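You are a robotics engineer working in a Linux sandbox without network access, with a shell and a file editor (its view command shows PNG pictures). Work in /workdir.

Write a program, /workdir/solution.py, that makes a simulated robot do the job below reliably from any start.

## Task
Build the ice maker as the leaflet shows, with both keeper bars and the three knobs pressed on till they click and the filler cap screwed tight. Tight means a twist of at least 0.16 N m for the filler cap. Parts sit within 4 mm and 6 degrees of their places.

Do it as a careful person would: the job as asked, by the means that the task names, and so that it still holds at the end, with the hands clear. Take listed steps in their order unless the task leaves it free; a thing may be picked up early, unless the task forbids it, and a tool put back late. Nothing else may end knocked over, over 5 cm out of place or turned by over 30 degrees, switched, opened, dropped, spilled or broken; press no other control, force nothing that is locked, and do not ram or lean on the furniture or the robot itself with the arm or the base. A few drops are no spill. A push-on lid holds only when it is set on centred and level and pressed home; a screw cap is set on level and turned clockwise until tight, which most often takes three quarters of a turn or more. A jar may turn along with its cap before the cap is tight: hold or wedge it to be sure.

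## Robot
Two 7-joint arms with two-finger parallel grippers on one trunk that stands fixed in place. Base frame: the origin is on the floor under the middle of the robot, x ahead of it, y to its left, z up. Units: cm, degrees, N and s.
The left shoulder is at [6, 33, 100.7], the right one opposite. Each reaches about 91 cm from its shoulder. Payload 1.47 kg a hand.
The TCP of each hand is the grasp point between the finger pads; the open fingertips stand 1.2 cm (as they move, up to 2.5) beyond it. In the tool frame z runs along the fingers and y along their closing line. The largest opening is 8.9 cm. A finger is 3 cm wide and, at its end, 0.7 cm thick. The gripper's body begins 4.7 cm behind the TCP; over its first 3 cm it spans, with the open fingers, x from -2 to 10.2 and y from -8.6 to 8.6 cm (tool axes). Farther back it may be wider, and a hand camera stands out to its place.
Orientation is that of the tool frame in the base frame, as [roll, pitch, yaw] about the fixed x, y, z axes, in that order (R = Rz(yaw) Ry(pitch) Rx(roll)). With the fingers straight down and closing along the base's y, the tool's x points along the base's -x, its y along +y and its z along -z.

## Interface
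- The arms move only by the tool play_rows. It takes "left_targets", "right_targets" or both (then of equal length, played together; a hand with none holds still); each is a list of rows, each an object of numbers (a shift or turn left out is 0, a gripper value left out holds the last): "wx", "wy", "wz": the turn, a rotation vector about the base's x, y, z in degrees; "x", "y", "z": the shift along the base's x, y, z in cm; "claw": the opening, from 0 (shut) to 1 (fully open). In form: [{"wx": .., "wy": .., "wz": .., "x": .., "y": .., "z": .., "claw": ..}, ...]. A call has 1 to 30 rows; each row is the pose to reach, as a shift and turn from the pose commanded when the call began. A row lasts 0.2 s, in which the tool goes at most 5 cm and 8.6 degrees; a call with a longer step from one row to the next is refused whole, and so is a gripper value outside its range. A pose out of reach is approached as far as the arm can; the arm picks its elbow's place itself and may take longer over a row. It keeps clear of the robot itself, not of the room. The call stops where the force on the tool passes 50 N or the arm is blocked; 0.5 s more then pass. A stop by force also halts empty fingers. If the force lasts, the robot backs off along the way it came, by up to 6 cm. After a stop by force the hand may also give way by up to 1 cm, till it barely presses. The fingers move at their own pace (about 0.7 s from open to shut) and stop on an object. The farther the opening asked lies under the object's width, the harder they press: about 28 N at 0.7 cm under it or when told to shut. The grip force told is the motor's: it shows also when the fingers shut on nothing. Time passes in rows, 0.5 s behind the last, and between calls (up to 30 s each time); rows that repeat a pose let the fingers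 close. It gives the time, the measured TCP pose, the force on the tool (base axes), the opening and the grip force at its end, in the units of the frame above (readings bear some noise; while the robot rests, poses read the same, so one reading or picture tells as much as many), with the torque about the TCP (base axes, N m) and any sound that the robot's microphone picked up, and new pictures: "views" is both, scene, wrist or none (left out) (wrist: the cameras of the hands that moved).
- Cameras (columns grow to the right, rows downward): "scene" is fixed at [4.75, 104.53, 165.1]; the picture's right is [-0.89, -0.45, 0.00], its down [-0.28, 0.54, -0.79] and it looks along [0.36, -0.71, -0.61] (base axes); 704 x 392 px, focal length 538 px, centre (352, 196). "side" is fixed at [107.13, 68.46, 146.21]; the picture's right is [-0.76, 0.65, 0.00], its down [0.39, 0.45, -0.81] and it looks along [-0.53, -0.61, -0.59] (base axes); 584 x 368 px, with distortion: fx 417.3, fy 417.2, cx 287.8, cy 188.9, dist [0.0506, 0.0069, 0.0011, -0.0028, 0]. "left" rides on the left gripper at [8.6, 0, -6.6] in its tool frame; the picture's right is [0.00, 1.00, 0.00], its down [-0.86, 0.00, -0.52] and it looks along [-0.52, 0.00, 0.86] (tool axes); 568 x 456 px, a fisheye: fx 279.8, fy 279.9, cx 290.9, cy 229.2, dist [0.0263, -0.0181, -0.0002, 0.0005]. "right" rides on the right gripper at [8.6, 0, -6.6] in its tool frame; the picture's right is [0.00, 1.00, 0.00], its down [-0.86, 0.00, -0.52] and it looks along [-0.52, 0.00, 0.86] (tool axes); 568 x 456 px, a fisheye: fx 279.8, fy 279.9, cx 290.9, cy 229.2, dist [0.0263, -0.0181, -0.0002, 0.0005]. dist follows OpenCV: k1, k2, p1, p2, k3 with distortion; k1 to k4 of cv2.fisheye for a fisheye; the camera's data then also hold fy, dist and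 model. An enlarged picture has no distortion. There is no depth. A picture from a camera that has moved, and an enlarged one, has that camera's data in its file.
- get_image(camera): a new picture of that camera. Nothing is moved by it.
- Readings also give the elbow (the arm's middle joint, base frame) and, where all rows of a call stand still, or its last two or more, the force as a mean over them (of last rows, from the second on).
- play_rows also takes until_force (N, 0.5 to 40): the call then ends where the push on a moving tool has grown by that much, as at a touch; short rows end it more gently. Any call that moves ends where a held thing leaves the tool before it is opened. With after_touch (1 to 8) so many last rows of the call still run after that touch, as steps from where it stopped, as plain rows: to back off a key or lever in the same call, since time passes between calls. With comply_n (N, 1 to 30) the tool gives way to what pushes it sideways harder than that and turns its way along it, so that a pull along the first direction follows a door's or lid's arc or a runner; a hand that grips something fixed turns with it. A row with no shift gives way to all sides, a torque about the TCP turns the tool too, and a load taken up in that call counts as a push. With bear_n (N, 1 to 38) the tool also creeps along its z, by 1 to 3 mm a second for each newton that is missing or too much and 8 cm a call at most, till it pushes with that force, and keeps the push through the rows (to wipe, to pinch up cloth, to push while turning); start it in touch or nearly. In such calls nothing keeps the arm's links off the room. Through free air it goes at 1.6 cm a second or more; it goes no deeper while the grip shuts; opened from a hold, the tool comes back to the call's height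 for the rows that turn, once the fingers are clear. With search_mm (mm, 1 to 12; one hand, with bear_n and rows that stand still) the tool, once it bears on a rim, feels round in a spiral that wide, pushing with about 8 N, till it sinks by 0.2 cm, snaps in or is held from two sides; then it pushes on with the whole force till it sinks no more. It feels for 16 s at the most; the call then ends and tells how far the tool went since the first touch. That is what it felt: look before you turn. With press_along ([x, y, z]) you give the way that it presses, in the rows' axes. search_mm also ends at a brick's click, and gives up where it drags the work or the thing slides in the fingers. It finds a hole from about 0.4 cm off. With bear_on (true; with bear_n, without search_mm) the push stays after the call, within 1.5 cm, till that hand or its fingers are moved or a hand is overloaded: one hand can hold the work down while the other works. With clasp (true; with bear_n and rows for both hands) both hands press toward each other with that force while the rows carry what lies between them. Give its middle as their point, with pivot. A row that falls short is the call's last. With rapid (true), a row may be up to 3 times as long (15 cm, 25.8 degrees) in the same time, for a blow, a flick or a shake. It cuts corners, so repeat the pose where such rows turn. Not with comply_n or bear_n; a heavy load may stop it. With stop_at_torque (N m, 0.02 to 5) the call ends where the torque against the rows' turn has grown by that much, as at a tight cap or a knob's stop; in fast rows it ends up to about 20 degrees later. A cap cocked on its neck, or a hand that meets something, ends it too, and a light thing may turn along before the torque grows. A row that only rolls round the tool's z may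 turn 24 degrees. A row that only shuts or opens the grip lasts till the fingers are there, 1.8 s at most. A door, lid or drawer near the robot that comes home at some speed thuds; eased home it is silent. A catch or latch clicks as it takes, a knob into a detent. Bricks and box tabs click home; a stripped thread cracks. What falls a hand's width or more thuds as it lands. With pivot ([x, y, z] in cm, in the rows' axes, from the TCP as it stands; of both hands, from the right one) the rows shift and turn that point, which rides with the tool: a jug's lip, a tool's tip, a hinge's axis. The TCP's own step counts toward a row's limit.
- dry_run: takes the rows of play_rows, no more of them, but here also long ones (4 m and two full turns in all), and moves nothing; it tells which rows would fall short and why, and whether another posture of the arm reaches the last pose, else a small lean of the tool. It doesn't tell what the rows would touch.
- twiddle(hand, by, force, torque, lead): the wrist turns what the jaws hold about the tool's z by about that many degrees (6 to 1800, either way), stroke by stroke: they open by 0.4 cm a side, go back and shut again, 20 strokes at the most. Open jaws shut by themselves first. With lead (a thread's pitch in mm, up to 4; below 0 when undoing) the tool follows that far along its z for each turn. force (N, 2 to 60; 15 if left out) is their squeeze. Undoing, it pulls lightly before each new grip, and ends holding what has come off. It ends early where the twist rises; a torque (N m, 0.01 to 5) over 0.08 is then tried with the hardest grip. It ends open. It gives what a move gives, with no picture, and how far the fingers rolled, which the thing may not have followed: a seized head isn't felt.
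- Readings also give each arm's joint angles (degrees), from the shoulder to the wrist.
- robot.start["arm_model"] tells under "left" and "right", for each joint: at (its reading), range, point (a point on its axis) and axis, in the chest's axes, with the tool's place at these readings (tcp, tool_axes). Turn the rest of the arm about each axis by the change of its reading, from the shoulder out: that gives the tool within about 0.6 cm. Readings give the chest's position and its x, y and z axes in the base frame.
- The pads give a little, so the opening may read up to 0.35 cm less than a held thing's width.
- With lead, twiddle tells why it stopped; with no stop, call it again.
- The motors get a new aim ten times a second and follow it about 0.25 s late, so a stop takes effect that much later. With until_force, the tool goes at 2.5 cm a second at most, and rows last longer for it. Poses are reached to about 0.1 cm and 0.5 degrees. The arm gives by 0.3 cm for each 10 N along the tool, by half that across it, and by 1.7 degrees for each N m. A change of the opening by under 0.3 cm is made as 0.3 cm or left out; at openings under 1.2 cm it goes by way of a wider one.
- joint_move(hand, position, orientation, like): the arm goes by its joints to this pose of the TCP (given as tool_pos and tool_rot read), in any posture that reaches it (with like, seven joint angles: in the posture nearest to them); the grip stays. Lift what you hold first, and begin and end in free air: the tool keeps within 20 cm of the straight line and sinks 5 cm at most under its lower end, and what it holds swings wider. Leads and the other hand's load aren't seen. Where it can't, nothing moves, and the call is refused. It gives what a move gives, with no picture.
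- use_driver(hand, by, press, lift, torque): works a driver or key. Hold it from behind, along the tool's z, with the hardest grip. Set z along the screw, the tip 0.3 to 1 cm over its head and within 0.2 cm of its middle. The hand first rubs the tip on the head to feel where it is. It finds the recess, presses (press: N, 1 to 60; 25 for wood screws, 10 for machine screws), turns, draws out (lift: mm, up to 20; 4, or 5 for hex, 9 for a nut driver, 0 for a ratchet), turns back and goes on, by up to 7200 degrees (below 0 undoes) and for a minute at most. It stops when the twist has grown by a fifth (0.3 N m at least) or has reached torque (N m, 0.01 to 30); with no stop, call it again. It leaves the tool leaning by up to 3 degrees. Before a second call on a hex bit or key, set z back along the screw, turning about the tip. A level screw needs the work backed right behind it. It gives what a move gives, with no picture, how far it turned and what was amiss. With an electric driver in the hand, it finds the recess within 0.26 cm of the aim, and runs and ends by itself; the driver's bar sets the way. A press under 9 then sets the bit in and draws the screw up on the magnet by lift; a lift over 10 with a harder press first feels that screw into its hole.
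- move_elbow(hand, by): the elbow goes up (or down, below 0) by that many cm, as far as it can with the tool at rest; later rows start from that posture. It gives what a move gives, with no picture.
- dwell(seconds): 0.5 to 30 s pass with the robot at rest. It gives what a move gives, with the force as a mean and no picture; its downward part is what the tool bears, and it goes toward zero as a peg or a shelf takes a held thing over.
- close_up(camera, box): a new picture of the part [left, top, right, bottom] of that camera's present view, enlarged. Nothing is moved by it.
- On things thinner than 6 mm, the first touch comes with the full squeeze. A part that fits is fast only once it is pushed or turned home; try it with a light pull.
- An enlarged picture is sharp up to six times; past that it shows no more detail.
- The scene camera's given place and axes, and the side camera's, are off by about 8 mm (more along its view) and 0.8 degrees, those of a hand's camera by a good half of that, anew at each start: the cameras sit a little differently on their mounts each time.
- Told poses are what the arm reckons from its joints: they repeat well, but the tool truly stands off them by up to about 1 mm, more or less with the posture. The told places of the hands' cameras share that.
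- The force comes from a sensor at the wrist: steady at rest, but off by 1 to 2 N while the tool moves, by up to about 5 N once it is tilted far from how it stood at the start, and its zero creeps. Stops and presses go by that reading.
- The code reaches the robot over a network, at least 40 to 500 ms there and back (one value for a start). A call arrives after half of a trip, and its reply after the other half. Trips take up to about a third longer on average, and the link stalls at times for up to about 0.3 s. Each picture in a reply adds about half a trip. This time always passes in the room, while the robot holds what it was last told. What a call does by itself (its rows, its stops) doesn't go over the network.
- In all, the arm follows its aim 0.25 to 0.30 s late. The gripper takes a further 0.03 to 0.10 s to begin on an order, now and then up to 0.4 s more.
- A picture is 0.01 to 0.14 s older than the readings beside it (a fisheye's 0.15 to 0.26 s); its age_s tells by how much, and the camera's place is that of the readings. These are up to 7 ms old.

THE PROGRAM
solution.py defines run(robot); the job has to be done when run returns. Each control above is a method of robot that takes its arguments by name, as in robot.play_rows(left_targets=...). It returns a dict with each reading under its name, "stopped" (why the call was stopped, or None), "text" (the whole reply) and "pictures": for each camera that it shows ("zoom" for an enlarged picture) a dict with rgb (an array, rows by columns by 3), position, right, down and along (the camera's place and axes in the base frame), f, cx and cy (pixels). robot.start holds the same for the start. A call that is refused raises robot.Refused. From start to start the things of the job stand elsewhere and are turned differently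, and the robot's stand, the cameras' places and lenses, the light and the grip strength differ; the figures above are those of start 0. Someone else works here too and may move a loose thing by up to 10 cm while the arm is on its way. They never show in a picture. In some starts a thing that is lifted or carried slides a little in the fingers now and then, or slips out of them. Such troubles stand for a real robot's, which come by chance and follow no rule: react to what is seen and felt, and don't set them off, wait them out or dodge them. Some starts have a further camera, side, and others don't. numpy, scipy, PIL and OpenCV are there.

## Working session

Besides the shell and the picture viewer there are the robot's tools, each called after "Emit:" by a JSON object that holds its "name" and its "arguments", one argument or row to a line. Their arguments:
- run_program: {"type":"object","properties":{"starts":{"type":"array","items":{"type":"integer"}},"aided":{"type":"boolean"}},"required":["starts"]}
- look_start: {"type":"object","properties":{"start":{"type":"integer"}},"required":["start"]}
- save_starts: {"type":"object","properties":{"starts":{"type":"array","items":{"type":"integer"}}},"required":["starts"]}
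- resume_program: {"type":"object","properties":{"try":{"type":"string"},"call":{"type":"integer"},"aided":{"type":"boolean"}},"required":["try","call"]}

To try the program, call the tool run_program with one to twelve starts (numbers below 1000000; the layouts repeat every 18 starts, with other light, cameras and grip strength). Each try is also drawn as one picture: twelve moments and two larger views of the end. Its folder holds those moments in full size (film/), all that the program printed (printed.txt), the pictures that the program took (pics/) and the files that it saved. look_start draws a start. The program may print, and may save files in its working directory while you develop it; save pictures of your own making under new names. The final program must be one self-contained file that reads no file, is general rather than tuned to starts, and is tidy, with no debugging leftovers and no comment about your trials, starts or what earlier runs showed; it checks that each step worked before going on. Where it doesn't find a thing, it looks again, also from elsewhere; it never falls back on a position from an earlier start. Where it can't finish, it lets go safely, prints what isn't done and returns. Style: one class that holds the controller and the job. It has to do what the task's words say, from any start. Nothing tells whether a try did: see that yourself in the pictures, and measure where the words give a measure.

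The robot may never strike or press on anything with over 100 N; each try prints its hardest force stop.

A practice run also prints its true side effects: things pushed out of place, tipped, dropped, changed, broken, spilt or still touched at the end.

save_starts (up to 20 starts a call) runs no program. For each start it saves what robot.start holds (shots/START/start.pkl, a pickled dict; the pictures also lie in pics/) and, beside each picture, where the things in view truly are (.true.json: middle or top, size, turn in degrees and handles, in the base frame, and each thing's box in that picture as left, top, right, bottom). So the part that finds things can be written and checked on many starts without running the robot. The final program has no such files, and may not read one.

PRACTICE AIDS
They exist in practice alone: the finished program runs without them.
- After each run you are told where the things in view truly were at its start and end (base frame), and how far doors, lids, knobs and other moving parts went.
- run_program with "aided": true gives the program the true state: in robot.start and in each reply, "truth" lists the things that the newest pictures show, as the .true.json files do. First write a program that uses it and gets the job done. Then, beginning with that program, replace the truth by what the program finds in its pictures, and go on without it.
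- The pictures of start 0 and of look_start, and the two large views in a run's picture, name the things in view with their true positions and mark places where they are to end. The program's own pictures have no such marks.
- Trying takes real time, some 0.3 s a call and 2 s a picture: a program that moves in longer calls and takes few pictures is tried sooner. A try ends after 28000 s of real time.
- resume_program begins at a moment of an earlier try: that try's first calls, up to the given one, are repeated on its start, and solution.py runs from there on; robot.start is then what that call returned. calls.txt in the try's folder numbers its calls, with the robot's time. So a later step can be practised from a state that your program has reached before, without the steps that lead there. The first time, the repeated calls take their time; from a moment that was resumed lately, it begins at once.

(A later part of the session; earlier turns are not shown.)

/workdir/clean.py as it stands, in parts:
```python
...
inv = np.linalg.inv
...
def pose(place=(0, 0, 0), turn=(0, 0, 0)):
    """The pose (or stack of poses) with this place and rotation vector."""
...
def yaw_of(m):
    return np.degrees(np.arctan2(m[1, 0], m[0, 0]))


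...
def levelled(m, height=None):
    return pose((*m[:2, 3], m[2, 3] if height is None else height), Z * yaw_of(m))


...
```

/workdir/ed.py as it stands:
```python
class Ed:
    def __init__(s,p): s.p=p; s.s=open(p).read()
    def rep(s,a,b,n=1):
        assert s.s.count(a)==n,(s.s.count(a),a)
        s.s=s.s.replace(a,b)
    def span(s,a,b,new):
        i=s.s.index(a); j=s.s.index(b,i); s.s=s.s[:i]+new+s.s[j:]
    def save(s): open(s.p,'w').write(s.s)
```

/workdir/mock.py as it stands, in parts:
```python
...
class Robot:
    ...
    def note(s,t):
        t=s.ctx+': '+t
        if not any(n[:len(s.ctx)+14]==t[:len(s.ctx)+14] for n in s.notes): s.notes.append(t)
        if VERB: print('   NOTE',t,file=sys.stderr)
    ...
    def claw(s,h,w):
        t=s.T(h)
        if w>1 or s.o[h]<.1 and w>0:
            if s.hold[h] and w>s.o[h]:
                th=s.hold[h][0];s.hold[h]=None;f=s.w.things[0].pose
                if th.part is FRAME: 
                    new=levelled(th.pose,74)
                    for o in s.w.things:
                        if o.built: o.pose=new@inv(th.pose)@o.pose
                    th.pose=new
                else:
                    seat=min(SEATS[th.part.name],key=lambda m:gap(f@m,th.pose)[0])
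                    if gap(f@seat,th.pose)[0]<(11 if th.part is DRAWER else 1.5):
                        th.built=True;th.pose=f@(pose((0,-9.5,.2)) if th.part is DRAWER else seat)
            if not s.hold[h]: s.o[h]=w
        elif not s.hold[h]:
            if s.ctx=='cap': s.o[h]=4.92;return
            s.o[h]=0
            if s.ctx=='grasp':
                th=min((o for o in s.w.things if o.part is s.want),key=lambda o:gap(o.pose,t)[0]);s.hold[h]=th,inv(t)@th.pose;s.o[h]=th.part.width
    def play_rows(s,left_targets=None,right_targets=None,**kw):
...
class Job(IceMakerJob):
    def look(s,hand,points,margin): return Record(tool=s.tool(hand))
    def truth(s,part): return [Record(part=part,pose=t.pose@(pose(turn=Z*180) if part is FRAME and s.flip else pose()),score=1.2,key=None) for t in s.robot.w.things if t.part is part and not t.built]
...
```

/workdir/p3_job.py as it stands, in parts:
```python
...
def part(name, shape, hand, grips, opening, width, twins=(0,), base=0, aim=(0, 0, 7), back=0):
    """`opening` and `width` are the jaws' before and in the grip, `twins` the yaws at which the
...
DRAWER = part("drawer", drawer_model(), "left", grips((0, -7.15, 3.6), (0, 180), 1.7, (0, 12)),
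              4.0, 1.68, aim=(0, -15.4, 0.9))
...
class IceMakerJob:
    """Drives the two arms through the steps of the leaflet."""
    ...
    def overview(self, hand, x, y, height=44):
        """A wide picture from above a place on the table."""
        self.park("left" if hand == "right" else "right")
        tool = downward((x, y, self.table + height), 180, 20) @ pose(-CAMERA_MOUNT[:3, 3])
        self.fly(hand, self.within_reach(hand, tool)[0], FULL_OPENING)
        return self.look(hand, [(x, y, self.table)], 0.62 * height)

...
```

```bash
cd /workdir && python - <<'EOF'
from ed import Ed
e=Ed('mock.py')
e.rep("if o.part is s.want),","if o.part.name==s.want.name),")
e.rep("s.hold[h]=th,inv(t)@th.pose;","s.hold[h]=th,inv(t)@th.pose;s.want is th.part or s.note('HEMMED %s %s yaw %.0f'%(th.part.name,(inv(s.w.things[0].pose)@th.pose)[:3,3].round(1),yaw_of(th.pose)));")
e.rep("th.built=True;th.pose=f@(pose((0,-9.5,.2)) if th.part is DRAWER else seat)","th.built=True;th.pose=f@(pose((0,-9.5,.2)) if th.part is DRAWER else seat)\n                    else: th.pose=levelled(th.pose,74.8+th.part.base)")
e.rep("    def look(s,hand,points,margin)","    def overview(s,*a,**k): return IceMakerJob.overview(s,*a,**k)\n    def look(s,hand,points,margin)")
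e.save()
EOF
(OMP_NUM_THREADS=1 timeout 570 python mock.py 0 52 > /tmp/m1.txt & OMP_NUM_THREADS=1 timeout 570 python mock.py 52 104 > /tmp/m2.txt; wait) 2>&1 | tail -3; cat /tmp/m1.txt /tmp/m2.txt | wc -l; cat /tmp/m1.txt /tmp/m2.txt | grep -v " ok  " | cut -c1-420
```

```text
104
3 edge 29 F(49,8,6) ok ['grasp: HEMMED knob [ -6.9 -16.2   2.2] yaw 75', 'knob: hand under table'] 10s
5 edge 41 F(69,12,-96) ok ['carry frame: frame hits cover'] 10s
28 edge 42 F(69,16,12) ok ['push: short right q[-131, -61, 155, 21, 22, 100, -50] at [54.1 13.4 98. ]'] 11s
54 edge 32 F(51,10,175) ok ['carry frame: frame hits cover'] 10s
66 edge 43 F(70,10,-175) ok ['push: short right q[-131, -61, 155, 21, 22, 100, -50] at [54.1 13.4 98. ]'] 11s
68 edge 36 F(55,10,40) ok ['grasp: HEMMED knob [ -6.8 -16.2   2.2] yaw -105', 'knob: hand under table', 'letgo: short right q[-167, -73, 134, 32, 40, 108, -10] at [ 67.5 -31.8  82. ]', 'overview: short right q[-172, -71, 144, 23, 31, 115, -6] at [ 66.7 -31.8  87.9]'] 12s
74 edge 43 F(67,10,9) ok ['hover tray: short right q[-141, -58, 169, 27, 9, 95, 124] at [62.6  8.  98. ]'] 10s
80 edge 40 F(60,5,-174) ok ['carry frame: frame hits cover'] 11s
85 edge 29 F(52,4,5) ok ['grasp: HEMMED knob [ -7.1 -16.2   2.2] yaw 102', 'knob: hand under table'] 12s
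103 edge 33 F(60,10,174) ok ['carry frame: frame hits cover'] 9s
```

Emit:
{"name": "run_program", "arguments": {
  "starts": [101,103,105,107],
  "aided": true
}}

```text
start 101: the program ran to its end; ended at 2656 s after 752 calls; force stops 0; side effects: none; picture: runs/025_start101/film.png
truly, at the start (base frame, cm): ice maker frame middle [71.3, 6.6, 80.0], turned 96.0 degrees; ice drawer middle [53.2, 25.2, 77.0], turned -91.0 degrees; ice tray middle [71.3, -14.1, 76.5], turned -88.0 degrees; ice tray middle [71.6, -22.9, 76.5], turned -88.0 degrees; ice tray middle [71.9, -31.7, 76.5], turned -88.0 degrees; ice maker cover middle [73.9, 35.0, 76.8], turned -90.0 degrees; water strainer middle [50.1, -28.6, 76.3], turned -88.0 degrees; keeper bar middle [60.0, -23.3, 75.4], turned -88.0 degrees; keeper bar middle [55.9, -23.4, 75.4], turned -88.0 degrees; twist knob middle [49.3, -11.8, 76.2], turned -88.0 degrees; twist knob middle [49.5, -17.4, 76.2], turned -88.0 degrees; twist knob middle [49.6, -23.0, 76.2], turned -88.0 degrees; filler cap middle [50.3, -35.0, 76.3], turned -88.0 degrees; ice maker parts board middle [63.4, -23.2, 74.5], turned -88.0 degrees
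truly, at the end (base frame, cm): ice maker frame middle [58.0, 5.6, 80.0], turned 2.0 degrees; ice drawer middle [57.9, 4.9, 76.7], turned 2.0 degrees; ice tray middle [64.6, 4.8, 82.3], turned 2.0 degrees; ice tray middle [58.0, 4.5, 82.3], turned 2.0 degrees; ice tray middle [51.4, 4.3, 82.3], turned 2.0 degrees; ice maker cover middle [58.1, 5.5, 86.2], turned -178.0 degrees; water strainer middle [58.0, 5.6, 88.2], turned -56.0 degrees; keeper bar middle [57.7, 11.9, 83.8], turned -178.0 degrees; keeper bar middle [58.2, -0.7, 83.8], turned -178.0 degrees; twist knob middle [64.8, -2.8, 82.4], turned 2.0 degrees; twist knob middle [58.3, -3.0, 82.4], turned -178.0 degrees; twist knob middle [51.7, -3.3, 82.4], turned 2.0 degrees; filler cap middle [74.5, 20.7, 76.5], turned -98.0 degrees; ice maker parts board middle [63.4, -23.2, 74.5], turned -88.0 degrees; ice maker top board middle [65.0, 35.0, 74.4], turned -90.0 degrees; lemon curd jar middle [51.5, 73.5, 76.1], turned -90.0 degrees
knob: it slipped out (emulated)
knob: the frame is not where it was
knob: it slipped out (emulated)
filler cap: the held thing left the tool (emulated)
filler cap: it is not to be seen
filler cap: it is not to be seen
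filler cap: it is not to be seen
filler cap: it is not to be seen
filler cap: it is not to be seen
Stopped: filler cap failed 6 times
Not done: filler cap, screwing the cap tight
real 4833 s, cpu 1791 s, pictures 141, calls 751

start 103: the program ran to its end; ended at 3324 s after 1023 calls; force stops 0; side effects: none; picture: runs/025_start103/film.png
truly, at the start (base frame, cm): ice maker frame middle [47.2, 5.3, 80.0], turned -154.0 degrees; ice drawer middle [38.6, 40.3, 77.0], turned -109.0 degrees; ice tray middle [58.1, -14.2, 76.5], turned -90.0 degrees; ice tray middle [58.1, -23.0, 76.5], turned -90.0 degrees; ice tray middle [58.2, -31.8, 76.5], turned -90.0 degrees; ice maker cover middle [60.4, 31.8, 76.8], turned -93.0 degrees; water strainer middle [36.5, -28.0, 76.3], turned -90.0 degrees; keeper bar middle [46.6, -23.0, 75.4], turned -90.0 degrees; keeper bar middle [41.8, -29.8, 75.4], turned 86.0 degrees; twist knob middle [36.2, -11.2, 76.2], turned -90.0 degrees; twist knob middle [36.2, -16.8, 76.2], turned -90.0 degrees; twist knob middle [36.2, -22.4, 76.2], turned -90.0 degrees; filler cap middle [36.5, -34.4, 76.3], turned -90.0 degrees; ice maker parts board middle [50.0, -23.0, 74.5], turned -90.0 degrees; ice maker top board middle [51.5, 32.3, 74.4], turned -93.0 degrees; ice maker leaflet middle [84.3, 1.5, 87.3], turned -79.0 degrees
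truly, at the end (base frame, cm): ice maker frame middle [42.7, 6.9, 80.0], turned 0.0 degrees; ice drawer middle [42.6, 6.0, 76.7], turned 0.0 degrees; ice tray middle [49.3, 5.8, 82.3], turned 0.0 degrees; ice tray middle [42.7, 5.8, 82.3], turned 0.0 degrees; ice tray middle [36.1, 5.7, 82.3], turned 0.0 degrees; ice maker cover middle [42.7, 6.8, 86.2], turned -180.0 degrees; water strainer middle [42.8, 6.9, 88.2], turned -167.0 degrees; keeper bar middle [42.7, 13.2, 83.8], turned -180.0 degrees; keeper bar middle [42.8, 0.6, 83.8], turned 0.0 degrees; twist knob middle [42.8, -1.8, 82.4], turned 0.0 degrees; twist knob middle [49.4, -1.8, 82.4], turned 0.0 degrees; twist knob middle [36.2, -1.8, 82.4], turned 0.0 degrees; filler cap middle [56.7, -6.4, 75.9], turned -148.0 degrees; ice maker parts board middle [50.0, -23.1, 74.5], turned -90.0 degrees; ice maker top board middle [51.5, 32.3, 74.4], turned -93.0 degrees; pepper relish jar middle [44.7, 73.5, 76.1], turned -99.0 degrees
knob: it slipped out (emulated)
knob: the fingers met something
knob: it slipped out (emulated)
knob: it slipped out (emulated)
strainer: the held thing left the tool (emulated)
filler cap: the held thing left the tool (emulated)
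filler cap: it is not to be seen
filler cap: it is not to be seen
filler cap: it is not to be seen
filler cap: it is not to be seen
filler cap: it is not to be seen
Stopped: filler cap failed 6 times
Not done: filler cap, screwing the cap tight
real 6137 s, cpu 2300 s, pictures 196, calls 1021

start 105: the program ran to its end; ended at 1297 s after 527 calls; force stops 0; side effects: none; picture: runs/025_start105/film.png
truly, at the start (base frame, cm): ice maker frame middle [56.2, 13.3, 80.0], turned 90.0 degrees; ice drawer middle [37.2, 46.1, 77.0], turned 82.0 degrees; ice tray middle [58.0, -8.7, 76.5], turned -87.0 degrees; ice tray middle [58.5, -17.5, 76.5], turned -87.0 degrees; ice tray middle [58.9, -26.3, 76.5], turned -87.0 degrees; ice maker cover middle [61.9, 39.1, 76.7], turned 83.0 degrees; water strainer middle [37.1, -23.7, 76.3], turned -87.0 degrees; keeper bar middle [47.0, -18.1, 75.4], turned -87.0 degrees; keeper bar middle [41.6, -11.4, 75.4], turned 92.0 degrees; twist knob middle [35.9, -6.9, 76.2], turned -87.0 degrees; twist knob middle [36.2, -12.5, 76.2], turned -87.0 degrees; twist knob middle [36.5, -18.1, 76.2], turned -87.0 degrees; filler cap middle [37.5, -30.1, 76.3], turned -87.0 degrees; ice maker parts board middle [50.3, -18.0, 74.5], turned -87.0 degrees
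truly, at the end (base frame, cm): ice maker frame middle [42.9, 15.7, 80.0], turned 1.0 degrees; ice drawer middle [43.0, 14.8, 76.7], turned 1.0 degrees; ice tray middle [49.5, 14.8, 82.3], turned 1.0 degrees; ice tray middle [43.0, 14.6, 82.3], turned 1.0 degrees; ice tray middle [36.4, 14.4, 82.3], turned 1.0 degrees; ice maker cover middle [61.9, 39.1, 76.7], turned 83.0 degrees; water strainer middle [37.1, -23.7, 76.3], turned -87.0 degrees; keeper bar middle [42.8, 22.0, 83.8], turned -179.0 degrees; keeper bar middle [43.0, 9.4, 83.8], turned 1.0 degrees; twist knob middle [49.7, 7.2, 82.4], turned 1.0 degrees; twist knob middle [40.5, -8.6, 75.9], turned 105.0 degrees; twist knob middle [36.5, -18.1, 76.2], turned -87.0 degrees; filler cap middle [37.5, -30.1, 76.3], turned -87.0 degrees; ice maker top board middle [50.0, 42.6, 74.4], turned -95.0 degrees; ice maker parts board middle [50.4, -18.0, 74.5], turned -87.0 degrees
knob: it slipped out (emulated)
knob: it slipped out
knob: stopped in row 16 (right hand): the held thing left the tool; the commanded pose is now the measured one
knob: it slipped out (emulated)
knob: the bore missed the shaft
knob: the bore missed the shaft
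knob: stopped in row 25 (right hand): the held thing left the tool; the commanded pose is now the measured one
knob: the bore missed the shaft
knob: stopped in row 21 (right hand): the held thing left the tool; the commanded pose is now the measured one
Stopped: knob failed 6 times
Not done: knob, cover, strainer, filler cap, screwing the cap tight
real 2154 s, cpu 343 s, pictures 77, calls 527

start 107: the program ran to its end; ended at 998 s after 486 calls; force stops 0; side effects: none; picture: runs/025_start107/film.png
truly, at the start (base frame, cm): ice maker frame middle [58.7, 6.4, 80.0], turned -19.0 degrees; ice drawer middle [52.5, 38.8, 77.0], turned -104.0 degrees; ice tray middle [68.1, -14.2, 76.5], turned -90.0 degrees; ice tray middle [68.1, -23.0, 76.5], turned -90.0 degrees; ice tray middle [68.2, -31.8, 76.5], turned -90.0 degrees; ice maker cover middle [69.9, 34.4, 76.8], turned -104.0 degrees; water strainer middle [46.5, -28.0, 76.3], turned -90.0 degrees; keeper bar middle [56.6, -23.0, 75.4], turned -90.0 degrees; keeper bar middle [52.4, -23.0, 75.4], turned -90.0 degrees; twist knob middle [46.2, -11.2, 76.2], turned -90.0 degrees; twist knob middle [46.2, -16.8, 76.2], turned -90.0 degrees; twist knob middle [46.2, -22.4, 76.2], turned -90.0 degrees; filler cap middle [46.5, -34.4, 76.3], turned -90.0 degrees; ice maker parts board middle [60.0, -23.0, 74.5], turned -90.0 degrees; ice maker top board middle [61.2, 36.6, 74.4], turned -104.0 degrees
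truly, at the end (base frame, cm): ice maker frame middle [53.3, 5.2, 80.0], turned 1.0 degrees; ice drawer middle [53.4, 4.4, 76.7], turned 1.0 degrees; ice tray middle [59.9, 4.3, 82.3], turned 1.0 degrees; ice tray middle [53.3, 4.1, 82.3], turned 1.0 degrees; ice tray middle [46.8, 4.0, 82.3], turned 1.0 degrees; ice maker cover middle [53.4, 5.1, 86.2], turned -179.0 degrees; water strainer middle [53.5, 5.2, 88.2], turned -59.0 degrees; keeper bar middle [53.2, 11.5, 83.8], turned -179.0 degrees; keeper bar middle [53.5, -1.1, 83.8], turned -179.0 degrees; twist knob middle [60.1, -3.3, 82.4], turned 1.0 degrees; twist knob middle [53.5, -3.4, 82.4], turned 1.0 degrees; twist knob middle [46.9, -3.6, 82.4], turned 1.0 degrees; filler cap middle [53.4, 5.1, 88.8], turned -140.0 degrees; ice maker parts board middle [60.0, -23.0, 74.5], turned -90.0 degrees; ice maker top board middle [61.2, 36.6, 74.4], turned -104.0 degrees; lemon curd jar middle [46.5, 73.5, 76.1], turned -90.0 degrees
knob: it slipped out (emulated)
knob: it slipped out (emulated)
filler cap: the held thing left the tool (emulated)
The ice maker is built.
real 1630 s, cpu 185 s, pictures 62, calls 485
```

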